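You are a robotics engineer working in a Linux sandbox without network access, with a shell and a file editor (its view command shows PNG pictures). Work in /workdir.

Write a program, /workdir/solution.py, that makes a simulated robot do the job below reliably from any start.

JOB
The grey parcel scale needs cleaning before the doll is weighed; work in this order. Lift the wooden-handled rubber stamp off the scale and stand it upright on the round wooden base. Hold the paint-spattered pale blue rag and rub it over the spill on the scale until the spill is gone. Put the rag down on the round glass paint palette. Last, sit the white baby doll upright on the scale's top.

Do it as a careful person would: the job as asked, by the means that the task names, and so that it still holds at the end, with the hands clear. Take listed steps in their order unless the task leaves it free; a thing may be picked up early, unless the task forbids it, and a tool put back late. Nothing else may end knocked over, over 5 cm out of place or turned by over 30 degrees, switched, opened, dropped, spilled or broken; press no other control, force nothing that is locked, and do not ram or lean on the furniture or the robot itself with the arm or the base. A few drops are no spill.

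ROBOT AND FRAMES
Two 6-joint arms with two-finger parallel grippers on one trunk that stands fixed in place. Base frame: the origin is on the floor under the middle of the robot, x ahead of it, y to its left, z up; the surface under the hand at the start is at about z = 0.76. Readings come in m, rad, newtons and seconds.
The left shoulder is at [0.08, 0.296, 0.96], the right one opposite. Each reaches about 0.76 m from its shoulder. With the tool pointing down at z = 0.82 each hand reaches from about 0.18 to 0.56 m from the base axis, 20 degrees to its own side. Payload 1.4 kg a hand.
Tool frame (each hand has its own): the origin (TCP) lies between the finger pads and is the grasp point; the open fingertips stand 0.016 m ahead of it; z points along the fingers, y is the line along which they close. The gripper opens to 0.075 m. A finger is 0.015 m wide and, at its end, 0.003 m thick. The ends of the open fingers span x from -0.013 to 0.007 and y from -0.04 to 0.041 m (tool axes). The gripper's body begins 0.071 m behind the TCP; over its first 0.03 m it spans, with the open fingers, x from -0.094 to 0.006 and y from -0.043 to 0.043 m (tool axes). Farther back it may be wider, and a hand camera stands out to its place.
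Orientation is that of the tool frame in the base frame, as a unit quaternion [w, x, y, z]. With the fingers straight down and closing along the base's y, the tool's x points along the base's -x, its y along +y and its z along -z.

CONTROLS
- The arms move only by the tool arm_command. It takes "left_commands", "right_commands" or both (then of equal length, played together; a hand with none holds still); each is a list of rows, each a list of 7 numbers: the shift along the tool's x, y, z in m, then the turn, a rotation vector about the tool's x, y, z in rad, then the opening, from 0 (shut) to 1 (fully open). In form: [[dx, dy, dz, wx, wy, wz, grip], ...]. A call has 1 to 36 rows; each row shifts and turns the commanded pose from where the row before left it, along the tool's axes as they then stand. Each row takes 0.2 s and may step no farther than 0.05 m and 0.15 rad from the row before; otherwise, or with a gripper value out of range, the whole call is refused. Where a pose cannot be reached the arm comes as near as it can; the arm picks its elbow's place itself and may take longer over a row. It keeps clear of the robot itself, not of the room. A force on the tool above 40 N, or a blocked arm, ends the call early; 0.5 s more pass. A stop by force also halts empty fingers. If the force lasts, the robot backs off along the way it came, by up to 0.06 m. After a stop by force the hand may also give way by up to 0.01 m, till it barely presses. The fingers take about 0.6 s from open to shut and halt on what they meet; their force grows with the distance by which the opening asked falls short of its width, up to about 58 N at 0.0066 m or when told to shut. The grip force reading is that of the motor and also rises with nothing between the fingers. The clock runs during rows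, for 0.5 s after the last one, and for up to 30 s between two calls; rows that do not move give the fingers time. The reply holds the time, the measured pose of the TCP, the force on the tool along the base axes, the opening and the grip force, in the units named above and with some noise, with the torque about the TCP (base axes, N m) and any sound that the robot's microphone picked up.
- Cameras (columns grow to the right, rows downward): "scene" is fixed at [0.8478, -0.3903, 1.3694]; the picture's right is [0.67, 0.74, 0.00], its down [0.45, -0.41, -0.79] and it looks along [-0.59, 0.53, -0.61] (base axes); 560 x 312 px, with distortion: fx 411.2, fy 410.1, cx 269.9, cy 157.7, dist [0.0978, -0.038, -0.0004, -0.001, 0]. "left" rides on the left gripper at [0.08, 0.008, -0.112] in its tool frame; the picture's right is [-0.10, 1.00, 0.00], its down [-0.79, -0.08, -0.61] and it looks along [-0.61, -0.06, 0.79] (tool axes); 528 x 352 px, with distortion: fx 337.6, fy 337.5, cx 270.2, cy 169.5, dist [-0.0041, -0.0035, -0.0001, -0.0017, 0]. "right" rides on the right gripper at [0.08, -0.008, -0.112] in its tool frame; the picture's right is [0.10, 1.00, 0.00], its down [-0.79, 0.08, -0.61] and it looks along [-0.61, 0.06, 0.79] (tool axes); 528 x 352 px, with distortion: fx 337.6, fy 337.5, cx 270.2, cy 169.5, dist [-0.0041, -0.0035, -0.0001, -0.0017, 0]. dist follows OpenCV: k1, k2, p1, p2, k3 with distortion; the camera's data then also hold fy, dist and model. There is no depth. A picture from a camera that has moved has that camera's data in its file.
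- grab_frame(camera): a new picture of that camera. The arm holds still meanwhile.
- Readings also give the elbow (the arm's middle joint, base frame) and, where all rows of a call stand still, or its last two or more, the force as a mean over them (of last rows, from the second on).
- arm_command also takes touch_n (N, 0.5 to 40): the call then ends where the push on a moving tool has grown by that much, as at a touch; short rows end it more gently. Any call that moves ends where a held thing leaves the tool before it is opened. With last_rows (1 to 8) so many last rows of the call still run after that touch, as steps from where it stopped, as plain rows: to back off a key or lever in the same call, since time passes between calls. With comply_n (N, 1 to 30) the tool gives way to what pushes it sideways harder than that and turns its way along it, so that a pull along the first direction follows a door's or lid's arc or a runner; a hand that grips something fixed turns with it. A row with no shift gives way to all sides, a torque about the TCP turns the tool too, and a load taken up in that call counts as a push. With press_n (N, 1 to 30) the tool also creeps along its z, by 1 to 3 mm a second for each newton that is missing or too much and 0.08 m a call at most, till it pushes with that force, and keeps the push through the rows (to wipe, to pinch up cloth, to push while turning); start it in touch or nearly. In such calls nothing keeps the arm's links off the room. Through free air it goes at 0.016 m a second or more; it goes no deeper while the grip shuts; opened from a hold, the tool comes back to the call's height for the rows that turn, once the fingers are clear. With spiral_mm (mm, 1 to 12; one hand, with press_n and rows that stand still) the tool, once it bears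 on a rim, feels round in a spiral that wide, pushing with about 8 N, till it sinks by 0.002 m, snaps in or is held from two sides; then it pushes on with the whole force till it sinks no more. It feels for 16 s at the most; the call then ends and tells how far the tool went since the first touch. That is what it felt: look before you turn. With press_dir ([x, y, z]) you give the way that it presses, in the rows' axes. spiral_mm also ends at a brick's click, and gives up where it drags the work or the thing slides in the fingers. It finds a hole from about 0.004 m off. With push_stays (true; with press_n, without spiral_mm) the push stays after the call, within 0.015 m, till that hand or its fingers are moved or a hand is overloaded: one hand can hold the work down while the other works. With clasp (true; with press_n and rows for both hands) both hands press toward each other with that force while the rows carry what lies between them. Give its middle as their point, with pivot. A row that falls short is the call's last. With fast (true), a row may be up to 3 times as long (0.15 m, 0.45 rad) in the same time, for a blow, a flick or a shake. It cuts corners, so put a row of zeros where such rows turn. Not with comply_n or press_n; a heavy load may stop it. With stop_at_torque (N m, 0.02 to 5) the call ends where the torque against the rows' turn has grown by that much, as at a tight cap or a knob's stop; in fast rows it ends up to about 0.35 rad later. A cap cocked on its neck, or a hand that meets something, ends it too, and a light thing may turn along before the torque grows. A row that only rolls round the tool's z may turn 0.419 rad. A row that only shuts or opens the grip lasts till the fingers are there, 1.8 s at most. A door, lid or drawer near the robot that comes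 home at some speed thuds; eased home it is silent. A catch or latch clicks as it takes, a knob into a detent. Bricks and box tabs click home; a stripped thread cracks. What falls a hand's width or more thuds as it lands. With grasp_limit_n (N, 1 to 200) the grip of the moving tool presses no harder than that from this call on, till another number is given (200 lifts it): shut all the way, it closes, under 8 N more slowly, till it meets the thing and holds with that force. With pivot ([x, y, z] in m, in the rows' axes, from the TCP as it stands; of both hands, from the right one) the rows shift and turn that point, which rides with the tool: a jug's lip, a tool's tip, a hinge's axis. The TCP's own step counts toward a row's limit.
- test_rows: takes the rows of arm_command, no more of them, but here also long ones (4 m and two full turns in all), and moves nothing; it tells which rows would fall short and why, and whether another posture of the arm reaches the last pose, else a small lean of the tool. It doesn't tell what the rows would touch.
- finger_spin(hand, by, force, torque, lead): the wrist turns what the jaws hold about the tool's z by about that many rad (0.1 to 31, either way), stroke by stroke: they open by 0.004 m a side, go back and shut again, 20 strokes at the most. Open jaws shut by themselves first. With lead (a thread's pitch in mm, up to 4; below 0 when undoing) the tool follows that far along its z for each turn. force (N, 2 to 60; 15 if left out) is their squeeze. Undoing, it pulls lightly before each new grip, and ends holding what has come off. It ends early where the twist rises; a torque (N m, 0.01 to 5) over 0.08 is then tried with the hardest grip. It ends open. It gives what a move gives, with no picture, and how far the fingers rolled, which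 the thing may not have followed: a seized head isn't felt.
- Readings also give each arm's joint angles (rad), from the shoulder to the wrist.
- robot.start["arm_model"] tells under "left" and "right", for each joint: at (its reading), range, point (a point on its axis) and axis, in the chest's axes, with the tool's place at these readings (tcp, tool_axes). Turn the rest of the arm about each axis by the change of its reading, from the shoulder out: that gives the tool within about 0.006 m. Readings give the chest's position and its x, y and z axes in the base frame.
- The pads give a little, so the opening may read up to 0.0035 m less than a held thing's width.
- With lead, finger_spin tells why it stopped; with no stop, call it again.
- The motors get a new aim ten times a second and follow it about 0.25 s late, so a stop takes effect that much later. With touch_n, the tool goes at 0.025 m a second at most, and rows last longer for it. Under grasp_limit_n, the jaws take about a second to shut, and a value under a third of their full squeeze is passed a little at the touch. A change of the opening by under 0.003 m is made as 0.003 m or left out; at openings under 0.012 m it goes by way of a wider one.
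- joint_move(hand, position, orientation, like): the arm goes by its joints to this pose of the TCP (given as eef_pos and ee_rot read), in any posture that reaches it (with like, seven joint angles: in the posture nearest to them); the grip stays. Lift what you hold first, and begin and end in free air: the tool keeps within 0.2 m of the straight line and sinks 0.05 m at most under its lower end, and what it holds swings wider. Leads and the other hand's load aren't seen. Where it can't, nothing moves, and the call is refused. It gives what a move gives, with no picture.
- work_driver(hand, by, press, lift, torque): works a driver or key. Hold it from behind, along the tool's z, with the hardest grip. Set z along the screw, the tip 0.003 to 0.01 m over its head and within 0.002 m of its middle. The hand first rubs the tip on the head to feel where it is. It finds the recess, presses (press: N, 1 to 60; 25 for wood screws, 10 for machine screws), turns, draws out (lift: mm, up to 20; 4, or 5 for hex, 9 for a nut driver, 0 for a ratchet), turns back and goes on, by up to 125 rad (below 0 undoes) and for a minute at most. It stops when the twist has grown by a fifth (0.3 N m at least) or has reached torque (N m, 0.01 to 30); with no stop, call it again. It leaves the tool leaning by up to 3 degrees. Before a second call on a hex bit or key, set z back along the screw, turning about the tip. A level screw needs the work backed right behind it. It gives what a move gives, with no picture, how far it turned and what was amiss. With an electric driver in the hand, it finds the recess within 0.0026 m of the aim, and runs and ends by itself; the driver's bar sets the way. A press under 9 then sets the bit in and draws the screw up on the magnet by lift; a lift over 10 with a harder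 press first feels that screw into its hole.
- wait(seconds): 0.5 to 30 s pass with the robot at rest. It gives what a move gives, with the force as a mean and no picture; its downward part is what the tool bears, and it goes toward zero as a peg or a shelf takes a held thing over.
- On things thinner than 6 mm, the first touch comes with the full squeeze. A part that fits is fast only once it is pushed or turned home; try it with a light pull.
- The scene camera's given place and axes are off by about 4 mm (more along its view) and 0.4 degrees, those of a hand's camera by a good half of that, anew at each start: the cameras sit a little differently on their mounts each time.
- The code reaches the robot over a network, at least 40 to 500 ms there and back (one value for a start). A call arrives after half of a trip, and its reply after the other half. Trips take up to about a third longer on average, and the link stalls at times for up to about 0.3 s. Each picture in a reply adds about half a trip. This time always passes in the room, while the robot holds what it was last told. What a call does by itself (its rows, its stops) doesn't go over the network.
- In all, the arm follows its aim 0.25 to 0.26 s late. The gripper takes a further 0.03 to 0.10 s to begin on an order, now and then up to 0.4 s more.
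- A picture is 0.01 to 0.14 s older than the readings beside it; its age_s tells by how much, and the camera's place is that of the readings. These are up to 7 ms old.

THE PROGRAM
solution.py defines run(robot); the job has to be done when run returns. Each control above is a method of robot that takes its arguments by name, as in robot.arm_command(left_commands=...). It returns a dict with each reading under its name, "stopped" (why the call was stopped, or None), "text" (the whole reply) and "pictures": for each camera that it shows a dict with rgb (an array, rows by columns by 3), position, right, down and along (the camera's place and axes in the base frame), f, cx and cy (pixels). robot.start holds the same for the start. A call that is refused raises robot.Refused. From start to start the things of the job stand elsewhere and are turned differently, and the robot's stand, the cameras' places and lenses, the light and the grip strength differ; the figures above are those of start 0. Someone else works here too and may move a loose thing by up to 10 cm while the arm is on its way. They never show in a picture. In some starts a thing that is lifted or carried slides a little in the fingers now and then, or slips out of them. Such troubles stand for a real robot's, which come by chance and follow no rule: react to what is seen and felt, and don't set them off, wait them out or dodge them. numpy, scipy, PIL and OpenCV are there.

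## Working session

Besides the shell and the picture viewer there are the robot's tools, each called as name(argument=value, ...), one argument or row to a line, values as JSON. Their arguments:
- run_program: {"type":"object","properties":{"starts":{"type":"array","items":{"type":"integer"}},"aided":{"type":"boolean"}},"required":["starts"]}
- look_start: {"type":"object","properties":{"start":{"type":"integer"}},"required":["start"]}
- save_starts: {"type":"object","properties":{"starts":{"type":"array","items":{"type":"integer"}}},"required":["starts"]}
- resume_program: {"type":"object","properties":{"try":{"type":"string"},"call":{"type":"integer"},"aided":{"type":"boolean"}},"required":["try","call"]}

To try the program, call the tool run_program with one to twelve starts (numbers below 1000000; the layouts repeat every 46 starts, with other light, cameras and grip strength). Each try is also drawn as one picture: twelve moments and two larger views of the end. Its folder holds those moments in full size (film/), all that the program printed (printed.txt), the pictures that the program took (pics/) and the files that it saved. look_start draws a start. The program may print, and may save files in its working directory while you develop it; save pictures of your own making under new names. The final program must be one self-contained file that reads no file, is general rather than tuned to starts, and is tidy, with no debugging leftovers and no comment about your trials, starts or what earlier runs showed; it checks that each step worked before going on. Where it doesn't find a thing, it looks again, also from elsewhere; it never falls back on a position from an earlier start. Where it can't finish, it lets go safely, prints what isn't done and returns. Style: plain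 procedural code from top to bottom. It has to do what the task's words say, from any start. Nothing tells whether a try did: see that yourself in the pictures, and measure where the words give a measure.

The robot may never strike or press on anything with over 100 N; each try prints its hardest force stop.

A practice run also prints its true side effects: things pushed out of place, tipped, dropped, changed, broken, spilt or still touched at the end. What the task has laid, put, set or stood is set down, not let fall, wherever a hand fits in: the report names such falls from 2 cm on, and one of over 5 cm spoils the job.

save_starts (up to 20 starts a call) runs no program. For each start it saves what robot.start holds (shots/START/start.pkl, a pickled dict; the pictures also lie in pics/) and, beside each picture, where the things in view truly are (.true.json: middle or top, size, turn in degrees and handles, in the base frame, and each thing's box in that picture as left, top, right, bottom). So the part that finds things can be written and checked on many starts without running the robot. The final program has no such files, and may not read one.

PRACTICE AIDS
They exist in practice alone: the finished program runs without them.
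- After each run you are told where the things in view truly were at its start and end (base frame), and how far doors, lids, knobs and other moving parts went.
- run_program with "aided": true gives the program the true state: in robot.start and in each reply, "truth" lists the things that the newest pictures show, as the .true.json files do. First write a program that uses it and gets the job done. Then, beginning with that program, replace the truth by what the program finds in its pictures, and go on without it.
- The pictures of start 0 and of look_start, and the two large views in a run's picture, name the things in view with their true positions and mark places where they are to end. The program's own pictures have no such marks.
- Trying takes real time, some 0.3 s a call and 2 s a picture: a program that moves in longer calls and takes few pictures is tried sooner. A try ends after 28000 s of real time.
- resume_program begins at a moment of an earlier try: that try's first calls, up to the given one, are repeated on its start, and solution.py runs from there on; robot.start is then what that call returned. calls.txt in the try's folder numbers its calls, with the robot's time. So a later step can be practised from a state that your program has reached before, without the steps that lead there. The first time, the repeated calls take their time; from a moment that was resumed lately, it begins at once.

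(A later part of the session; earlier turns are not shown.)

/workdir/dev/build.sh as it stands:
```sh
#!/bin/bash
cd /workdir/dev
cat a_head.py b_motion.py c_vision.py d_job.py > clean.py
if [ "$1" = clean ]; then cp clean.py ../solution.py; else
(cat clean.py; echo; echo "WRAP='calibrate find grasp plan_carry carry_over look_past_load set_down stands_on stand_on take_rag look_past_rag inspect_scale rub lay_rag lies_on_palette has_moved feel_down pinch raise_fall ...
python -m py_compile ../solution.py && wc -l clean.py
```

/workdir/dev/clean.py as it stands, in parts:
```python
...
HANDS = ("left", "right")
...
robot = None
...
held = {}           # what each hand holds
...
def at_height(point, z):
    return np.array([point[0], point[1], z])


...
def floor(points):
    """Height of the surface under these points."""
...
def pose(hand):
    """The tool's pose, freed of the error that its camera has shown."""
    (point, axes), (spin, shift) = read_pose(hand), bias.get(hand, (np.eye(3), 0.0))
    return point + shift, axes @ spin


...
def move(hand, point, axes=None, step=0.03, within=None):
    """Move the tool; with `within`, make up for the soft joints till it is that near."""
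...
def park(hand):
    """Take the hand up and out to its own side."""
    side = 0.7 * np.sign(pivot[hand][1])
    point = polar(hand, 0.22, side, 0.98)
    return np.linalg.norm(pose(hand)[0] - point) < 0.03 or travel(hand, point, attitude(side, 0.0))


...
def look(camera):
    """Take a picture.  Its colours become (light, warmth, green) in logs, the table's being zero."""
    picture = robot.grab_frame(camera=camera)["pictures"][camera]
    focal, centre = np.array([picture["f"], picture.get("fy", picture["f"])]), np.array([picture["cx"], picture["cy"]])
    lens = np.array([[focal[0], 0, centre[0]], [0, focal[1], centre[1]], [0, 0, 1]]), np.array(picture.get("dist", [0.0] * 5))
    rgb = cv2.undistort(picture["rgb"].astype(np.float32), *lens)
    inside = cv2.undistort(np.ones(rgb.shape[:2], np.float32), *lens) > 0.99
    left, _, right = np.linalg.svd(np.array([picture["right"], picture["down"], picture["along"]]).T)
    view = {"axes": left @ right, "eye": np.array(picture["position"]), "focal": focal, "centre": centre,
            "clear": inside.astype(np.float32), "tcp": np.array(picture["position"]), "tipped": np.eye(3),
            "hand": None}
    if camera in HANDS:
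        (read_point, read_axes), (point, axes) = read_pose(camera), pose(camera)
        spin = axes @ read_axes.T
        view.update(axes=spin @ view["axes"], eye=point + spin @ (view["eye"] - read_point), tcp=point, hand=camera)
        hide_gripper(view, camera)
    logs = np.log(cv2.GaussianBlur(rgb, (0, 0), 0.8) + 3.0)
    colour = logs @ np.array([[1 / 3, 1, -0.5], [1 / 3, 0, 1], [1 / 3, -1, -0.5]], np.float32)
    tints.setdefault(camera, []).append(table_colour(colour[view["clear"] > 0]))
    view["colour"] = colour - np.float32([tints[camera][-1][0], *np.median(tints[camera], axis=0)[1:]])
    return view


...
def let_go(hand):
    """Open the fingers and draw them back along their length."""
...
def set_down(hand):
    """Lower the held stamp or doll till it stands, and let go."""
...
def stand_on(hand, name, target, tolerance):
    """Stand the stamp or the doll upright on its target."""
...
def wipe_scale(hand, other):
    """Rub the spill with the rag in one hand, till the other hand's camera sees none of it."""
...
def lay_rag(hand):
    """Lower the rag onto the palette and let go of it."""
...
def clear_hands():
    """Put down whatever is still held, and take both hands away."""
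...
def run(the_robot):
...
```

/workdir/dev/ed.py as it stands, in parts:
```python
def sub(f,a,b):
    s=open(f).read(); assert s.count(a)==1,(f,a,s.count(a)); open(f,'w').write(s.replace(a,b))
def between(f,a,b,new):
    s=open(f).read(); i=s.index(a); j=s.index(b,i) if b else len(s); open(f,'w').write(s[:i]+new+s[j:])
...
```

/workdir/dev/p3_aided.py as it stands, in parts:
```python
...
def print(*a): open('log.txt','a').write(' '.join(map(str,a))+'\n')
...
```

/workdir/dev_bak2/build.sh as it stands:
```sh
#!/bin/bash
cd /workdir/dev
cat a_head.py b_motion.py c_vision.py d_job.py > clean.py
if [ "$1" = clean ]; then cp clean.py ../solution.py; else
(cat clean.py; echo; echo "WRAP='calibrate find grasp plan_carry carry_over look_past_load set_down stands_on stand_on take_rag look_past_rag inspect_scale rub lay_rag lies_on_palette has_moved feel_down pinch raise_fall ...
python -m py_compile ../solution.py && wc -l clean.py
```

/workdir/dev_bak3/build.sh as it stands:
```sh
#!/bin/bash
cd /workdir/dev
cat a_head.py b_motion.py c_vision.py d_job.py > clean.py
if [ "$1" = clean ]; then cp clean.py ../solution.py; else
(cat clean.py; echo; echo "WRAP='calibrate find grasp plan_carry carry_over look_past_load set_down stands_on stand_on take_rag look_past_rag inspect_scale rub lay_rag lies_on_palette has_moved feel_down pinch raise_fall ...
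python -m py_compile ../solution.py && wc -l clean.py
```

```bash
cd /workdir/dev; cat d_job.py; cat z_log.py
```

```text
# ---------------------------------------------------------------- looking for things

def look_at(hand, point, aside=0.0, back=0.0):
    """A picture from above, with the point before the fingers or `aside` of them."""
    distance = flat(point[:3] - pivot[hand])
    angle = bearing(hand, point) + aside / max(distance, 0.25)
    reach = max(0.15, np.interp(distance, (0.22, 0.40, 0.65), (0.15, 0.32, 0.43)) - back)
    axes = attitude(angle, np.interp(distance, (0.40, 0.65), (0.0, 0.33)))
    while reach < 0.25 and not feasible(hand, [(polar(hand, reach, angle, 0.975), axes)]):
        reach += 0.025
    if hand not in held:
        grip[hand] = 1.0
    travel(hand, polar(hand, reach, angle, 0.975), axes)
    return look(hand)


def confirm(name, hand):
    """Look at a thing's last place, and follow it if it has moved.  Returns the picture that shows it."""
    for _ in range(3):
        last = things[name]
        view = look_at(hand, last)
        if not spot(view, name):
            return None
        if flat(things[name] - last) < 0.04:
            return view
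    return None


def find(name, hand):
    """Get a close picture of a thing: at its last place, or else after a search over the table."""
    view = confirm(name, hand) if name in things else None
    side = np.sign(pivot[hand][1])
    places = [polar(hand, distance, side * angle, TABLE) for distance, angles in
              ((0.22, (0.4, -0.1, -0.55)), (0.34, (0.5, 0.0, -0.5, -0.95)), (0.52, (0.25, -0.2, -0.6, -1.0)))
              for angle in angles]
    start = things.get(name, polar(hand, 0.4, -0.4 * side, TABLE))[:3]
    for place in sorted(places, key=lambda place: flat(place - start)):
        if view:
            break
        if spot(look_at(hand, place), name, place, 0.27):
            view = confirm(name, hand)
    if not view:
        things.pop(name, None)
    return view


def calibrate(hand):
    """Learn from the scale's outline how far the hand is turned and shifted against its readings."""
    known = things.get("scale")
    view = find("scale", hand)
    if not view:
        return False
    (point, axes), place, swing = pose(hand), things["scale"], 0.0
    if known is None or flat(place - known) > 0.04:
        known = place
    elif np.cos(known[3] - place[3]) > np.cos(0.18):
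        swing = known[3] - place[3]
    things["scale"] = np.array([known[0], known[1], TOPS["scale"], place[3] + swing])
    spin = turn([0, 0, swing])
    bias[hand] = axes.T @ spin @ view["tipped"] @ axes, things["scale"][:3] - point - spin @ (place[:3] - point)
    return True


def has_moved(name):
    """Whether the scene camera sees that a thing has left its noted place, which then follows."""
    last, limit = (overview[name], 0.02) if name in overview else (things[name], 0.035)
    place = locate(look("scene"), name, last, needed=FAIR)
    if place is None:
        return False
    overview[name], skew = place, things[name] - last
    if flat(place - last) < limit or flat(place - things[name]) < min(flat(skew), 0.03):
        return False
    things[name] = np.append((place + skew if flat(skew) < 0.03 else place)[:2], things[name][2:])
    return True


# ---------------------------------------------------------------- standing the stamp and the doll somewhere

def seat(target):
    """The point of a target that a thing is to stand on."""
    return at_height(on_scale(PAN) if target == "scale" else things[target], TOPS[target])


def plan_carry(hand, name, target):
    """A lean and tool axes that suit both the grasp and the target, so that the thing stays upright."""
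    ball, goal = things[name][:3], seat(target) + STANDS[name] * UP
    for margin, lean in itertools.product(MARGINS, LEANS):
        if choose_axes(hand, name, [goal, goal + 0.035 * UP], [lean], 0.06, [margin]) is not None:
            axes = choose_axes(hand, name, [ball, ball + 0.04 * UP], [lean], 0.09, [margin])
            if axes is not None:
                return lean, axes
    return None, None


def grasp(hand, name, axes):
    """Steer the open fingers round the knob or head by the hand's camera, and shut them."""
    grip[hand] = 1.0
    for back, tolerance in ((0.095, 0.02), (0.05, 0.006), (-0.002, 0.0035)):
        short = axes @ (PAD_X, 0.0, back)
        for _ in range(3):
            aim = things[name][:3] - short
            if pose(hand)[0][2] > TRAVEL_HEIGHT - 0.012 and flat(aim - pose(hand)[0]) > 0.06:
                arrived = travel(hand, aim, axes)
            else:
                arrived = move(hand, aim, axes, step=0.015, within=0.8 * tolerance)
            seen = arrived and spot(look(hand), name)
            off = np.linalg.norm(things[name][:3] - short - pose(hand)[0])
            if not arrived or off > 0.035 or (back > 0 and not seen):
                return False
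            if off < tolerance:
                break
    set_grip(hand, 0.0, grasp_limit_n=30)
    if fills_grip(hand, name):
        held[hand] = name
    return hand in held


def let_go(hand):
    """Open the fingers and draw them back along their length."""
    held.pop(hand, None)
    set_grip(hand, 1.0)
    point, axes = pose(hand)
    if point[2] < 0.9:
        move(hand, point - 0.07 * axes[:, 2] + 0.005 * UP, step=0.02)


def set_down(hand):
    """Lower the held stamp or doll till it stands, and let go."""
    name, point = held[hand], pose(hand)[0]
    standing = floor(point) + STANDS[name]
    if point[2] > standing + 0.035 and not move(hand, at_height(point, standing + 0.025), step=0.015):
        return
    feel_down(hand, TABLE + STANDS[name] - 0.02)
    if hand in held:
        things[name] = np.append(pose(hand)[0], 0.0)
        nudge(hand, 0.007 * UP)
        let_go(hand)


def carry_to(hand, point, axes, within=None):
    """Take the held thing to a pose, low over the table and round or over what is in its way."""
    name, (start, start_axes) = held[hand], pose(hand)
    outward = heading(bearing(hand, (start + point) / 2))
    routes = [path_through(hand, [(point, axes)], 0.02)]
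    for shift in (0.05 * outward, -0.05 * outward, 0.1 * outward, -0.1 * outward, 0.12 * UP):
        routes.append(path_through(hand, [(start + shift, start_axes), (point + shift, axes), (point, axes)], 0.02))
    risks = [sum(max(0.012 - room(hand, name, [p]), 0.0) for p in route) for route in routes]
    if not play(hand, rows_through(hand, routes[np.argmin(risks)])):
        return False
    return within is None or move(hand, point, axes, within=within)


def look_past_load(hand, target, lean, height):
    """Find a target anew with the stamp or the doll in the hand, which hides the picture's middle."""
    name, goal = held[hand], seat(target)
    distance, angle = flat(goal - pivot[hand]), bearing(hand, goal)
    side = 1 if bearing(hand, pose(hand)[0]) > angle else -1
    for z, way, (back, aside) in itertools.product((height, 0.99), (side, -side), OUTLOOKS[name]):
        turned = angle + way * aside / distance
        stop = polar(hand, distance - back, turned, z), attitude(turned, lean)
        if suits(hand, name, [stop], 0.01):
            if not carry_to(hand, *stop):
                return False
            seen = spot(look(hand), target, beyond=0.045 if target in overview else 0.03)
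            if has_moved(target) or seen:
                return True
    return False


def carry_over(hand, target, lean, offset):
    """Bring the held thing over its target.  `offset` is by how much the arm, so leaning, has to aim past."""
    name, point = held[hand], pose(hand)[0]
    height = TOPS["scale"] + 0.022 + STANDS[name]
    lifted = np.array([max(point[0], SLAB_FRONT + LOADS[name][-1][0] + 0.02), point[1], height])
    if not move(hand, lifted, step=0.012, within=0.005):
        return False
    for _ in range(3):
        if not look_past_load(hand, target, lean, height):
            return False
        swing = bearing(hand, seat(target)) - bearing(hand, point)
        goal = at_height(seat(target) + turn([0, 0, swing]) @ offset, height)
        axes = choose_axes(hand, name, [goal, goal - 0.025 * UP], [lean], 0.04)
        if axes is None:
            axes = choose_axes(hand, name, [goal, goal - 0.025 * UP], [lean + 0.06, lean + 0.12], 0.04)
        if axes is None or not carry_to(hand, goal, axes, within=0.004):
            return False
        if not has_moved(target):
            return True
    return False


def stands_on(hand, name, target, tolerance):
    """Whether the hand's camera sees the knob or head at its standing height over the target's middle."""
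    view = find(target, hand)
    return bool(view) and spot(view, name, seat(target), 0.06) and flat(things[name][:3] - seat(target)) < tolerance


def stand_on(hand, name, target, tolerance):
    """Stand the stamp or the doll upright on its target."""
    for _ in range(6):
        if not (find(target, hand) and find(name, hand)):
            return False
        seen = things[name][:3]
        lean, axes = plan_carry(hand, name, target)
        if axes is None:
            return False
        if not grasp(hand, name, axes):
            let_go(hand)
            continue
        origin = pose(hand)
        offset = (origin[0] - seen) * (flat(origin[0] - seen) < 0.03)
        if not carry_over(hand, target, lean, offset) and hand in held:
            carry_to(hand, at_height(origin[0], pose(hand)[0][2]), origin[1], within=0.005)
        if hand in held:
            set_down(hand)
        if hand not in held and stands_on(hand, name, target, tolerance):
            return True
        if hand in held:
            return False
    return False


# ---------------------------------------------------------------- the rag

def find_heap(hand):
    """Look for the crumpled rag where the fingers left it, from several sides if need be."""
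    for aside, back in ((0.0, 0.0), (0.07, 0.06), (-0.07, 0.06), (0.0, -0.06)):
        view = look_at(hand, things["rag"], aside, back)
        heap = locate_heap(view, things["rag"])
        if heap is not None:
            things["rag"] = heap
            return view
    return None


def take_rag(hand):
    """Pinch the rag at its middle and lift it."""
    for _ in range(5):
        lies_flat = "rag" not in crumpled or not find_heap(hand)
        if lies_flat and not find("rag", hand):
            return False
        rag = things["rag"]
        surface = floor(rag[:3])
        axes = choose_axes(hand, "rag", [at_height(rag, surface + 0.015), at_height(rag, 0.92)])
        if axes is None:
            return False
        grip[hand] = 0.8
        travel(hand, at_height(rag, surface + 0.1), axes)
        if lies_flat and not (spot(look(hand), "rag") and flat(things["rag"] - rag) < 0.03):
            continue
        above = at_height(things["rag"], surface + (0.04 if lies_flat else 0.055))
        if not move(hand, above, axes, within=0.005) or (lies_flat and has_moved("rag")):
            continue
        feel_down(hand, surface - 0.01, force=14 if lies_flat else 10)
        set_grip(hand, 0.0, grasp_limit_n=200)
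        crumpled.add("rag")
        if fills_grip(hand, "rag"):
            held[hand] = "rag"
            move(hand, at_height(pose(hand)[0], TRAVEL_HEIGHT), within=0.012)
        if hand in held:
            return True
        let_go(hand)
    return False


def look_past_rag(hand, target, beyond=0.0):
    """Find a target anew with the rag in the hand, which hides the picture's middle."""
    for aside, back in ((0.16, 0.05), (-0.16, 0.05), (0.24, 0.1), (0.05, 0.2)):
        view = look_at(hand, things[target], aside, back)
        if hand not in held:
            return False
        if spot(view, target, beyond=beyond):
            return True
    return False


def inspect_scale(hand):
    """The stained points of the scale's top, or None.  Two pictures, as glare hides a part in each."""
    view = find("scale", hand)
    if not view:
        return None
    points = [stains(view)]
    view = look_at(hand, on_scale(PAN), back=0.1)
    if spot(view, "scale"):
        points.append(stains(view))
    park(hand)
    return np.vstack(points)


def strokes(points, along, margin):
    """Turning points of a zigzag over these points of the scale's top; `along` is 0 or 1, for x or y."""
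    points = np.clip(points, PAN - RUB_HALF, PAN + RUB_HALF)
    across = points[:, 1 - along]
    low, high = np.clip([across.min() - margin, across.max() + margin], *(PAN[1 - along] + (-RUB_HALF, RUB_HALF)))
    corners = []
    for count, line in enumerate(np.linspace(low, high, int((high - low) / 0.012) + 2)):
        near = points[abs(across - line) <= abs(across - line).min() + 0.012, along]
        half = max(np.ptp(near) / 2 + 0.012, 0.04) * (-1) ** count
        for end in (near.min() + near.max()) / 2 + np.array([half, -half]):
            corners.append((line, end, 0.0) if along else (end, line, 0.0))
    return np.clip(corners, PAN - RUB_HALF, PAN + RUB_HALF)


def rub(hand, zigzag):
    """Rub the held rag over the scale's top, from one of these points to the next.  Returns whether it did."""
    if not look_past_rag(hand, "scale"):
        return False
    corners = on_scale(zigzag)
    for name in BALLS.keys() & things.keys():
        away = (corners - things[name][:3]) * (1, 1, 0)
        corners += away * np.maximum((BALLS[name] + 0.072) / flat(away) - 1, 0.0)[:, None]
    middle = corners.mean(0)
    axes = choose_axes(hand, "rag", [middle + 0.15 * UP, *(corners + 0.015 * UP)])
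    if axes is None or not travel(hand, middle + 0.045 * UP, axes, within=0.005) or has_moved("scale"):
        return False
    if not feel_down(hand, TOPS["scale"], force=4):
        return False
    height = pose(hand)[0][2]
    poses = path_through(hand, [(at_height(point, height), axes) for point in [*corners, middle]], 0.015)
    return play(hand, rows_through(hand, poses), press_n=3, press_dir=[float(v) for v in -read_pose(hand)[1][2]])


def wipe_scale(hand, other):
    """Rub the spill with the rag in one hand, till the other hand's camera sees none of it."""
    if not take_rag(hand):
        return False
    waiting, rubs = pose(hand), 0               # over the rag's old place, where the table is free
    for _ in range(12):
        if hand not in held and not take_rag(hand):
            return False
        if not travel(hand, *waiting):
            continue
        points = inspect_scale(other)
        if points is None:
            return False
        if rubs and len(points) < (8 if rubs < 5 else 80):
            return True
        points = points if len(points) else grid(PAN, 0.04, 0.04).reshape(-1, 3)
        rubs += rub(hand, strokes(points, 1 - rubs % 2, 0.02 if rubs else 0.006))
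    return False


def lies_on_palette(hand):
    """Whether the hand's camera sees the rag on the palette's middle."""
    view = find_heap(hand)
    return bool(view) and spot(view, "palette", needed=FAIR) and flat(things["rag"] - things["palette"]) < 0.05


def lay_rag(hand):
    """Lower the rag onto the palette and let go of it."""
    for _ in range(5):
        if hand not in held and not take_rag(hand):
            return False
        if not look_past_rag(hand, "palette", 0.025):
            continue
        palette = things["palette"][:3]
        axes = choose_axes(hand, "rag", [palette + 0.03 * UP, palette + 0.15 * UP])
        if axes is None:
            return False
        if not travel(hand, palette + 0.14 * UP, axes, within=0.005) or has_moved("palette"):
            continue
        if move(hand, palette + 0.035 * UP, axes, step=0.015, within=0.005):
            things["rag"] = np.append(palette, 0.0)
            let_go(hand)
            if lies_on_palette(hand):
                return True
    return False


# ---------------------------------------------------------------- the job

def prepare():
    """Take a first look over the table and calibrate both hands."""
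    for hand in HANDS:
        park(hand)
    view = look("scene")
    for name in ("scale", "base", "palette", "rag", "doll"):
        spot(view, name, np.array([0.42, 0.05, TABLE]), 0.42)
    overview.update(things)
    if not (calibrate("left") and find("palette", "left") and park("left") and calibrate("right")):
        return False
    things["stamp"] = np.append(on_scale(PAN) + STANDS["stamp"] * UP, 0.0)
    return bool(find("doll", "right"))


def clear_hands():
    """Put down whatever is still held, and take both hands away."""
    for hand in HANDS:
        if held.get(hand) == "rag":
            point = pose(hand)[0]
            move(hand, at_height(point, floor(point) + 0.04), step=0.02)
            let_go(hand)
        elif hand in held:
            set_down(hand)
        park(hand)


def run(the_robot):
    global robot
    robot = the_robot
    for record in (now, held, bias, tints, things, overview, crumpled):
        record.clear()
    now.update(robot.start)
    for hand in HANDS:
        grip[hand] = 1.0
        pivot[hand] = at_height(robot.start["arm_model"][hand]["point"][0], now["chest position"][2])

    steps = [("find the things", prepare),
             ("stand the stamp on the wooden base", lambda: stand_on("right", "stamp", "base", 0.025) and park("right")),
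             ("wipe the spill off the scale", lambda: wipe_scale("left", "right")),
             ("put the rag on the palette", lambda: lay_rag("left") and park("left")),
             ("sit the doll on the scale", lambda: stand_on("right", "doll", "scale", 0.035))]
    try:
        while steps and steps[0][1]():
            print("Done:", steps.pop(0)[0])
    except robot.Refused as refusal:
        print("The robot refused a call:", refusal)
    clear_hands()
    for task, _ in steps:
        print("Not done:", task)


import pickle, time, traceback
SHOTS=[]; LAST={}; DEPTH=[0]
def log(*a): open('log.txt','a').write(f"{now.get('clock',0):6.1f} "+' '*DEPTH[0]+' '.join(map(str,a))+'\n')
TN=dict(scale='parcel scale',base='display base',palette='glass lid palette',rag='paint rag',stamp='rubber stamp',doll='doll head')
def _true(name):
    t=LAST.get((TN[name],False))
    return None if t is None else np.array(t['handles'][0] if name in BALLS else t['centre'])
def _track(r):
    for t in r.get('truth') or []:
        k=(t['name'],'top' in t)
        if k in LAST and not k[1] and t['name'] in('rubber stamp','display base','paint rag','glass lid palette','baby doll','parcel scale','moss bag'):
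            o,c=np.array(LAST[k]['centre']),np.array(t['centre'])
            if np.linalg.norm(o-c)>0.004 and not any(h in t['name'] for h in held.values()): log('MOVED',t['name'],o,'->',c,t.get('yaw'),t.get('tilt'))
        LAST[k]=t
def _fmt(a):
    if isinstance(a,np.ndarray): return str(a.round(3).tolist()) if a.size<=4 else f'<{a.shape}>'
    if isinstance(a,dict): return 'view'
    if isinstance(a,(float,np.floating)): return f'{a:.3f}'
    if isinstance(a,(tuple,list)): return '('+','.join(map(_fmt,a))+')' if len(a)<4 else '[..]'
    return str(a)
STACK=[]
def _wrap(fn):
    f=globals()[fn]
    def g(*a,**k):
        log('>',fn,*map(_fmt,a)); DEPTH[0]+=1; STACK.append(fn)
        try: r=f(*a,**k)
        finally: DEPTH[0]-=1; STACK.pop()
        extra=''
        if a and isinstance(a[0],str) and a[0] in HANDS: h=a[0]; extra=f"tcp {_fmt(pose(h)[0])} op {now[h+'_opening']} {now[h+'_finger_force']} Fz {now[h+'_wrist_force'][2]}"
        if fn=='calibrate' and r: extra=f"bias {np.degrees(Rotation.from_matrix(bias[h][0]).as_rotvec()).round(1)} {_fmt(bias[h][1])}"
        if fn in('carry_over','set_down','grasp'): extra+=' '+' '.join(f"{n}:{LAST[n,False]['centre']} tilt {LAST[n,False].get('tilt')}" for n in('rubber stamp','baby doll') if (n,False) in LAST)
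        log('<',fn,_fmt(r),extra); return r
    globals()[fn]=g
for _f in WRAP:
    if _f in globals(): _wrap(_f)
_play=play
def play(hand,rows,**o):
    was=held.get(hand); ok=_play(hand,rows,**o)
    if not ok: log('STOP',hand,was,held.get(hand),STOPS[-1:],_fmt(pose(hand)[0]),now[hand+'_opening'])
    return ok
_look=look
def look(c):
    v=_look(c); v['index']=len(SHOTS)-1; return v
_locate=locate; _rating=rating; RATES=[]
def rating(v,n,p):
    r=_rating(v,n,p); RATES.append((round(float(r),2),p)); return r
def locate(v,name,middle,*a,**k):
    RATES.clear(); t0=time.time(); p=_locate(v,name,middle,*a,**k); T=_true(name); ok=p is not None; last=things.get(name)
    mine=[r for r,q in RATES if ok and q is p]; other=[r for r,q in RATES if not ok or flat(q-p)>0.02]
    log('spot' if ok else 'MISS',name,f"#{v['index']}",v['hand'] or 'scene',_fmt(p) if ok else '','r',mine or [0],'other',max(other,default=None),'shift',None if last is None or not ok else (1e3*(p-last)[:3]).round().astype(int),'err',None if T is None or not ok else (1e3*(p[:3]-T)).round().astype(int),f'{time.time()-t0:.1f}s')
    return p
STOPS=[]
class Spy:
    def __init__(s,r): s.r=r; s.start=r.start; s.Refused=r.Refused
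    def __getattr__(s,k): return getattr(s.r,k)
    def arm_command(s,**k):
        r=s.r.arm_command(**k); _track(r)
        if r['stopped']: STOPS.append(r['stopped'])
        snd=[l for l in r['text'].split('\n') if 'sound' in l.lower() or 'heard' in l.lower()]
        if snd: log('SOUND',snd)
        return r
    def grab_frame(s,camera):
        r=s.r.grab_frame(camera=camera); _track(r)
        SHOTS.append(dict(cam=camera,tag='/'.join(STACK[-2:]),pic=r['pictures'][camera],truth=list(LAST.values()),r={k:v for k,v in now.items() if k not in('pictures','truth','arm_model')},bias=dict(bias),held=dict(held),things=dict(things),crumpled=set(crumpled),tints={k:list(v) for k,v in tints.items()}))
        return r
_run=run
def run(r):
    SHOTS.clear(); LAST.clear(); _track(r.start)
    try: _run(Spy(r))
    except Exception: log(traceback.format_exc()); raise
    finally: log('END'); pickle.dump(SHOTS,open('shots.pkl','wb'))
```

```bash
cd /workdir; cp -r dev dev_bak4; for d in runs/013_* runs/014_* runs/026_* runs/028_*; do echo -n "$d: "; grep '< inspect_scale' $d/log.txt | sed -E 's/.*inspect_scale (<\(([0-9]+), 3\)>|\[[^t]*|None).*/\2|\1/' | cut -c1-12 | tr '\n' ' '; echo; done; cat dev/ed.py; cat dev/v_end.py; cat dev/off.py
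```

```text
runs/013_start104: 5735|<(5735, |[]  
runs/013_start151: 5837|<(5837, |[]  
runs/013_start198: 5749|<(5749, |[]  
runs/013_start245: 6168|<(6168, |[]  
runs/013_start292: 6164|<(6164, |[]  
runs/013_start339: 5903|<(5903, |[]  
runs/013_start386: 5997|<(5997, |[]  
runs/013_start433: 5638|<(5638, |[]  
runs/013_start470: 5750|<(5750, 65|<(65, 3)> |[]  
runs/013_start57: 5702|<(5702, |[]  
runs/014_start1208: 5762|<(5762, |[]  
runs/014_start1301: 5760|<(5760, |[]  
runs/014_start506: 5888|<(5888, |[]  
runs/014_start553: 5875|<(5875, |[]  
runs/014_start600: 5672|<(5672, |[]  
runs/014_start647: 5789|<(5789, |[]  
runs/014_start694: 5711|<(5711, |[]  
runs/014_start741: 5798|<(5798, |[]  
runs/014_start788: 5817|<(5817, |[]  
runs/014_start835: 5960|<(5960, |[]  
runs/014_start882: 5643|<(5643, |[]  
runs/014_start929: 5505|<(5505, |[]  
runs/026_start2438: 5932|<(5932, 6649|<(6649, |[]  
runs/026_start2439: 5917|<(5917, |[]  
runs/026_start2441: 5851|<(5851, |[]  
runs/026_start2444: 5747|<(5747, |[]  
runs/026_start2449: 5855|<(5855, 5767|<(5767, |[]  
runs/026_start2455: 5956|<(5956, 7130|<(7130, |[]  
runs/028_start2443: 5934|<(5934, 6796|<(6796, |[]  
runs/028_start2445: 5767|<(5767, 134|<(134, 3 |[]  
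runs/028_start2447: 5605|<(5605, 3|<(3, 3)> 
runs/028_start2452: 5861|<(5861, 5843|<(5843, |[]  
runs/028_start2486: 5828|<(5828, 36|<(36, 3)> |[]  
runs/028_start2492: 5663|<(5663, 5636|<(5636, |[]  
def sub(f,a,b):
    s=open(f).read(); assert s.count(a)==1,(f,a,s.count(a)); open(f,'w').write(s.replace(a,b))
def between(f,a,b,new):
    s=open(f).read(); i=s.index(a); j=s.index(b,i) if b else len(s); open(f,'w').write(s[:i]+new+s[j:])
A,B,C,D,Z='a_head.py','b_motion.py','c_vision.py','d_job.py','z_log.py'
exec(open('/workdir/dev/off.py').read())
import os
ims=[];labs=[];ims2=[]
for run in sorted(glob.glob('/workdir/runs/'+sys.argv[1]+'*')):
    S=shots(os.path.basename(run))
    for tag,name,half,out in (('lies_on_palette','palette',0.13,ims),('inspect_scale/find','scale',0.13,ims2)):
        L=[s for s in S if s['tag'].endswith(tag)]
        if not L: out.append(np.zeros((201,201,3),np.uint8)); continue
        s=L[-1]; v=view_of(s); px=project(v,grid(at_height(things[name],0.778),half,half/100))
        out.append(br(sample(s['pic']['rgb'],px))[::-1,::-1].copy())
    labs.append(run.split('start')[1])
n=len(ims); k=min(n,6); A=[];B=[]
for i in range(0,n,k):
    pad=[np.zeros_like(ims[0])]*(k-len(ims[i:i+k])); A+=ims[i:i+k]+pad+ims2[i:i+k]+pad; B+=(labs[i:i+k]+['']*len(pad))*2
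save('/workdir/dev/m2.png',montage(A,k,1.0,B))
import pickle,glob,sys,time
from mont import *
exec(open('/workdir/dev/clean.py').read())
pivot.update(left=np.array([0.06,0.3,0.96]),right=np.array([0.06,-0.3,0.96]))
TN=dict(scale='parcel scale',base='display base',palette='glass lid palette',rag='paint rag',stamp='rubber stamp',doll='doll head')
def shots(run): return pickle.load(open(f'/workdir/runs/{run}/shots.pkl','rb'))
class Fake:
    def grab_frame(s,camera): return {'pictures':{camera:s.pic}}
robot=Fake()
def state(s):
    for d,k in ((now,'r'),(bias,'bias'),(held,'held'),(things,'things')): d.clear(); d.update(s[k])
    for h in bias:
        if np.ndim(bias[h][1])==0: bias[h]=(bias[h][0],bias[h][1]*UP)
    crumpled.clear(); crumpled.update(set(s.get('handled',s.get('crumpled',())))&{'rag'})
    tints.clear(); tints.update({k:list(v) for k,v in s['tints'].items()})
def view_of(s):
    state(s); robot.pic=s['pic']; return look(s['cam'])
def true(s,name):
    for t in s['truth']:
        if t['name']==TN[name] and 'top' not in t: return np.array(t['handles'][0] if name in BALLS else t['centre'])
def br(im):
    m=np.percentile(im,97); return np.clip(im*(max(1,200/m)),0,255).astype(np.uint8)
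```

```bash
cd /workdir/dev; cat > /tmp/e.py <<'EOF'
exec(open('ed.py').read())
sub(C,'''    focal, centre = np.array([picture["f"], picture.get("fy", picture["f"])]), np.array([picture["cx"], picture["cy"]])
    lens = np.array([[focal[0], 0, centre[0]], [0, focal[1], centre[1]], [0, 0, 1]]), np.array(picture.get("dist", [0.0] * 5))
    rgb = cv2.undistort(picture["rgb"].astype(np.float32), *lens)
    inside = cv2.undistort(np.ones(rgb.shape[:2], np.float32), *lens) > 0.99
''','''    focal = np.array([picture["f"], picture.get("fy", picture["f"])])
    centre = np.array([picture["cx"], picture["cy"]])
    lens = np.array([[focal[0], 0, centre[0]], [0, focal[1], centre[1]], [0, 0, 1]])
    distortion = np.array(picture.get("dist", [0.0] * 5))
    rgb = cv2.undistort(picture["rgb"].astype(np.float32), lens, distortion)
    inside = cv2.undistort(np.ones(rgb.shape[:2], np.float32), lens, distortion) > 0.99
''')
sub(D,'''        if rubs and len(points) < (8 if rubs < 5 else 80):
            return True
''','''        specks = 0 if rubs < 3 else 8 if rubs < 6 else 80      # what outlasts many rubs is noise in the picture
        if rubs and len(points) <= specks:
            return True
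''')
between(D,'    steps = [("find the things"',None,'''    steps = [("find the things", prepare),
             ("stand the stamp on the wooden base", lambda: stand_on("right", "stamp", "base", 0.025)),
             ("wipe the spill off the scale", lambda: park("right") and wipe_scale("left", "right")),
             ("put the rag on the palette", lambda: lay_rag("left")),
             ("sit the doll on the scale", lambda: park("left") and stand_on("right", "doll", "scale", 0.035))]
    while steps and attempt(steps[0][1]):
        print("Done:", steps.pop(0)[0])
    for task, _ in steps:
        print("Not done:", task)
    for hand in HANDS:
        attempt(clear_hand, hand)
''')
between(D,'def clear_hands():','def run(the_robot):','''def clear_hand(hand):
    """Put down what the hand still holds, and take it away."""
    if held.get(hand) == "rag":
        point = pose(hand)[0]
        move(hand, at_height(point, floor(point) + 0.04), step=0.02)
        let_go(hand)
    elif hand in held:
        set_down(hand)
    return park(hand)


def attempt(step, *arguments):
    """Whether a step works; it doesn't if the robot refuses one of its calls."""
    try:
        return step(*arguments)
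    except robot.Refused as refusal:
        print("The robot refused a call:", refusal)
        return False


''')
EOF
python /tmp/e.py; ./build.sh; awk 'length>120{print FILENAME": "FNR": "length}' clean.py; python -m pyflakes clean.py 2>&1 | head
```

```text
1095 clean.py
python3.13: No module named pyflakes
```

run_program(
  starts=[2761,2762,2764,2766,2767,2769,2771,2772,2774,2776,2778,2779],
  aided=true,
)

```text
start 2761: the program ran to its end; ended at 289 s after 184 calls; force stops 0; side effects: none; picture: runs/029_start2761/film.png
truly, at the start (base frame, m): rubber stamp middle [0.347, 0.186, 0.817], turned -154.0 degrees; display base top [0.509, -0.013, 0.771], turned 155.0 degrees; paint rag middle [0.253, 0.408, 0.761], its own corners [[0.143, 0.501, 0.761], [0.158, 0.304, 0.761], [0.356, 0.318, 0.761], [0.341, 0.515, 0.761]], 100% lying open; glass lid palette middle [0.486, 0.399, 0.768], turned 27.0 degrees; baby doll middle [0.287, -0.097, 0.795], turned 143.0 degrees; parcel scale pan top [0.298, 0.17, 0.778], turned -90.0 degrees; doll head middle [0.286, -0.099, 0.86], turned to -0.0 degrees (shut 0.0, open 90.0); doll right arm middle [0.248, -0.091, 0.805], turned to -0.0 degrees (shut 0.0, open 60.0); doll left arm middle [0.304, -0.133, 0.805], turned to -0.0 degrees (shut 0.0, open 60.0); doll right leg middle [0.248, -0.107, 0.771], turned to -0.0 degrees (shut 0.0, open 80.0); parcel scale tare button middle [0.194, 0.115, 0.779], slid to -0.0 (shut 0.0, open 0.002); doll left leg middle [0.288, -0.137, 0.771], turned to -0.0 degrees (shut 0.0, open 80.0); parcel scale middle [0.28, 0.17, 0.769], turned -90.0 degrees; display base middle [0.509, -0.013, 0.766], turned 155.0 degrees; moss bag middle [0.529,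 0.14, 0.77]; silicone finger cap middle [0.448, 0.557, 0.767], turned 161.0 degrees
truly, at the end (base frame, m): rubber stamp middle [0.509, -0.015, 0.811], turned 177.0 degrees; display base top [0.509, -0.013, 0.771], turned 155.0 degrees; paint rag middle [0.461, 0.411, 0.787], its own corners [[0.445, 0.421, 0.774], [0.414, 0.373, 0.769], [0.476, 0.45, 0.773], [0.485, 0.432, 0.775]], 20% lying open; glass lid palette middle [0.486, 0.399, 0.768], turned 27.0 degrees; baby doll middle [0.303, 0.18, 0.813], turned 165.0 degrees; doll head middle [0.303, 0.178, 0.878], turned to -0.1 degrees (shut 0.0, open 90.0); doll right arm middle [0.265, 0.171, 0.823], turned to -0.0 degrees (shut 0.0, open 60.0); silicone finger cap middle [0.448, 0.557, 0.767], turned 161.0 degrees; doll left arm middle [0.332, 0.153, 0.823], turned to -0.0 degrees (shut 0.0, open 60.0); doll right leg middle [0.271, 0.156, 0.789], turned to 0.0 degrees (shut 0.0, open 80.0); parcel scale middle [0.28, 0.17, 0.769], turned -90.0 degrees; silicone finger cap middle [0.5, 0.573, 0.767], turned -137.0 degrees; doll left leg middle [0.32, 0.143, 0.789], turned to 0.0 degrees (shut 0.0, open 80.0); parcel scale tare button middle [0.194, 0.115, 0.779], slid to -0.0 (shut 0.0, open 0.002); silicone finger cap middle [0.53, 0.651, 0.767], turned -161.0 degrees
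truly, parts that move: doll head turns from 0 (shut) to 90 (open) degrees: -0 at the start, -0.1 to -0 on the way, -0.1 at the end; doll right arm turns from 0 (shut) to 60 (open) degrees: -0 at the start, -0 to -0 on the way, -0 at the end; doll left arm turns from 0 (shut) to 60 (open) degrees: -0 at the start, -0 to -0 on the way, -0 at the end; doll right leg turns from 0 (shut) to 80 (open) degrees: -0 at the start, -0 to -0 on the way, 0 at the end; parcel scale tare button slides from 0 (shut) to 2 (open) mm: -0 at the start, -0 to -0 on the way, -0 at the end; doll left leg turns from 0 (shut) to 80 (open) degrees: -0 at the start, -0 to -0 on the way, 0 at the end; glue gun trigger turns from 0 (shut) to 17 (open) degrees: -0 at the start, -0 to -0 on the way, -0 at the end
Done: find the things
Done: stand the stamp on the wooden base
Done: wipe the spill off the scale
Done: put the rag on the palette
Done: sit the doll on the scale

start 2762: the program ran to its end; ended at 221 s after 183 calls; force stops 0; side effects: none; picture: runs/029_start2762/film.png
truly, at the start (base frame, m): rubber stamp middle [0.433, 0.107, 0.817], turned -140.0 degrees; display base top [0.647, -0.09, 0.771], turned -123.0 degrees; paint rag middle [0.353, 0.358, 0.761], its own corners [[0.243, 0.451, 0.761], [0.258, 0.254, 0.761], [0.456, 0.268, 0.761], [0.441, 0.465, 0.761]], 100% lying open; glass lid palette middle [0.585, 0.366, 0.768], turned 14.0 degrees; baby doll middle [0.287, -0.089, 0.795], turned 123.0 degrees; parcel scale pan top [0.398, 0.12, 0.778], turned -90.0 degrees; doll head middle [0.285, -0.09, 0.86], turned to -0.0 degrees (shut 0.0, open 90.0); doll right arm middle [0.253, -0.07, 0.805], turned to -0.0 degrees (shut 0.0, open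 60.0); doll left arm middle [0.29, -0.128, 0.805], turned to -0.0 degrees (shut 0.0, open 60.0); doll right leg middle [0.247, -0.085, 0.771], turned to -0.0 degrees (shut 0.0, open 80.0); doll left leg middle [0.275, -0.127, 0.771], turned to -0.0 degrees (shut 0.0, open 80.0); parcel scale tare button middle [0.294, 0.065, 0.779], slid to -0.0 (shut 0.0, open 0.002); parcel scale middle [0.38, 0.12, 0.769], turned -90.0 degrees; silicone finger cap middle [0.548, 0.507, 0.767], turned 161.0 degrees; display base middle [0.647, -0.09, 0.766], turned -123.0 degrees; moss bag middle [0.629, 0.09, 0.77]
truly, at the end (base frame, m): rubber stamp middle [0.65, -0.093, 0.811], turned -150.0 degrees; display base top [0.647, -0.09, 0.771], turned -123.0 degrees; paint rag middle [0.589, 0.353, 0.789], its own corners [[0.551, 0.381, 0.776], [0.561, 0.352, 0.778], [0.641, 0.379, 0.772], [0.627, 0.346, 0.774]], 25% lying open; glass lid palette middle [0.585, 0.366, 0.768], turned 14.0 degrees; baby doll middle [0.405, 0.13, 0.813], turned 132.0 degrees; parcel scale pan top [0.398, 0.12, 0.778], turned -90.0 degrees; doll right arm middle [0.369, 0.144, 0.823], turned to -0.0 degrees (shut 0.0, open 60.0); doll head middle [0.404, 0.129, 0.878], turned to 0.1 degrees (shut 0.0, open 90.0); silicone finger cap middle [0.548, 0.507, 0.767], turned 161.0 degrees; parcel scale middle [0.38, 0.12, 0.769], turned -90.0 degrees; doll left arm middle [0.415, 0.092, 0.823], turned to -0.0 degrees (shut 0.0, open 60.0); doll left leg middle [0.399, 0.09, 0.789], turned to 0.0 degrees (shut 0.0, open 80.0); silicone finger cap middle [0.6, 0.523, 0.767], turned -137.0 degrees
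truly, parts that move: doll head turns from 0 (shut) to 90 (open) degrees: -0 at the start, -0 to 0.1 on the way, 0.1 at the end; doll right arm turns from 0 (shut) to 60 (open) degrees: -0 at the start, -0 to -0 on the way, -0 at the end; doll left arm turns from 0 (shut) to 60 (open) degrees: -0 at the start, -0 to -0 on the way, -0 at the end; doll right leg turns from 0 (shut) to 80 (open) degrees: -0 at the start, -0 to -0 on the way, 0 at the end; doll left leg turns from 0 (shut) to 80 (open) degrees: -0 at the start, -0 to -0 on the way, 0 at the end; parcel scale tare button slides from 0 (shut) to 2 (open) mm: -0 at the start, -0 to -0 on the way, -0 at the end; glue gun trigger turns from 0 (shut) to 17 (open) degrees: -0 at the start, -0 to -0 on the way, -0 at the end
Done: find the things
Done: stand the stamp on the wooden base
Done: wipe the spill off the scale
Done: put the rag on the palette
Done: sit the doll on the scale

start 2764: the program ran to its end; ended at 249 s after 177 calls; force stops 0; side effects: none; picture: runs/029_start2764/film.png
truly, at the start (base frame, m): rubber stamp middle [0.402, 0.082, 0.817], turned -90.0 degrees; display base top [0.454, -0.115, 0.771], turned -8.0 degrees; paint rag middle [0.303, 0.308, 0.761], its own corners [[0.193, 0.401, 0.761], [0.208, 0.204, 0.761], [0.406, 0.218, 0.761], [0.391, 0.415, 0.761]], 100% lying open; glass lid palette middle [0.542, 0.304, 0.768], turned 114.0 degrees; baby doll middle [0.216, -0.089, 0.795], turned -175.0 degrees; parcel scale pan top [0.348, 0.07, 0.778], turned -90.0 degrees; doll head middle [0.216, -0.091, 0.86], turned to 0.0 degrees (shut 0.0, open 90.0); doll left arm middle [0.252, -0.104, 0.805], turned to -0.0 degrees (shut 0.0, open 60.0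); parcel scale tare button middle [0.244, 0.015, 0.779], slid to -0.0 (shut 0.0, open 0.002); doll right arm middle [0.183, -0.11, 0.805], turned to -0.0 degrees (shut 0.0, open 60.0); doll left leg middle [0.244, -0.118, 0.771], turned to -0.0 degrees (shut 0.0, open 80.0); doll right leg middle [0.193, -0.122, 0.771], turned to 0.0 degrees (shut 0.0, open 80.0); parcel scale middle [0.33, 0.07, 0.769], turned -90.0 degrees; display base middle [0.454, -0.115, 0.766], turned -8.0 degrees; silicone finger cap middle [0.498, 0.457, 0.767], turned 161.0 degrees; moss bag middle [0.579, 0.04, 0.77]
truly, at the end (base frame, m): rubber stamp middle [0.451, -0.116, 0.811], turned -112.0 degrees; display base top [0.454, -0.115, 0.771], turned -7.0 degrees; paint rag middle [0.532, 0.324, 0.787], its own corners [[0.496, 0.327, 0.773], [0.49, 0.321, 0.774], [0.592, 0.312, 0.773], [0.57, 0.33, 0.777]], 25% lying open; glass lid palette middle [0.542, 0.304, 0.768], turned 114.0 degrees; baby doll middle [0.347, 0.068, 0.813], turned -175.0 degrees; parcel scale pan top [0.348, 0.07, 0.778], turned -90.0 degrees; silicone finger cap middle [0.498, 0.457, 0.767], turned 161.0 degrees; silicone finger cap middle [0.55, 0.473, 0.767], turned -137.0 degrees; doll head middle [0.347, 0.066, 0.878], turned to -0.0 degrees (shut 0.0, open 90.0); doll right arm middle [0.314, 0.047, 0.823], turned to -0.0 degrees (shut 0.0, open 60.0); silicone finger cap middle [0.58, 0.551, 0.767], turned -161.0 degrees; parcel scale middle [0.33, 0.07, 0.769], turned -90.0 degrees; doll left arm middle [0.383, 0.052, 0.823], turned to -0.0 degrees (shut 0.0, open 60.0)
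truly, parts that move: doll head turns from 0 (shut) to 90 (open) degrees: 0 at the start, 0 to 0 on the way, -0 at the end; doll left arm turns from 0 (shut) to 60 (open) degrees: -0 at the start, -0 to -0 on the way, -0 at the end; parcel scale tare button slides from 0 (shut) to 2 (open) mm: -0 at the start, -0 to -0 on the way, -0 at the end; doll right arm turns from 0 (shut) to 60 (open) degrees: -0 at the start, -0 to -0 on the way, -0 at the end; doll left leg turns from 0 (shut) to 80 (open) degrees: -0 at the start, -0 to -0 on the way, 0 at the end; doll right leg turns from 0 (shut) to 80 (open) degrees: 0 at the start, 0 to 0 on the way, 0 at the end; glue gun trigger turns from 0 (shut) to 17 (open) degrees: -0 at the start, -0 to -0 on the way, -0 at the end
Done: find the things
Done: stand the stamp on the wooden base
Done: wipe the spill off the scale
Done: put the rag on the palette
Done: sit the doll on the scale

start 2766: the program ran to its end; ended at 226 s after 171 calls; force stops 0; side effects: none; picture: runs/029_start2766/film.png
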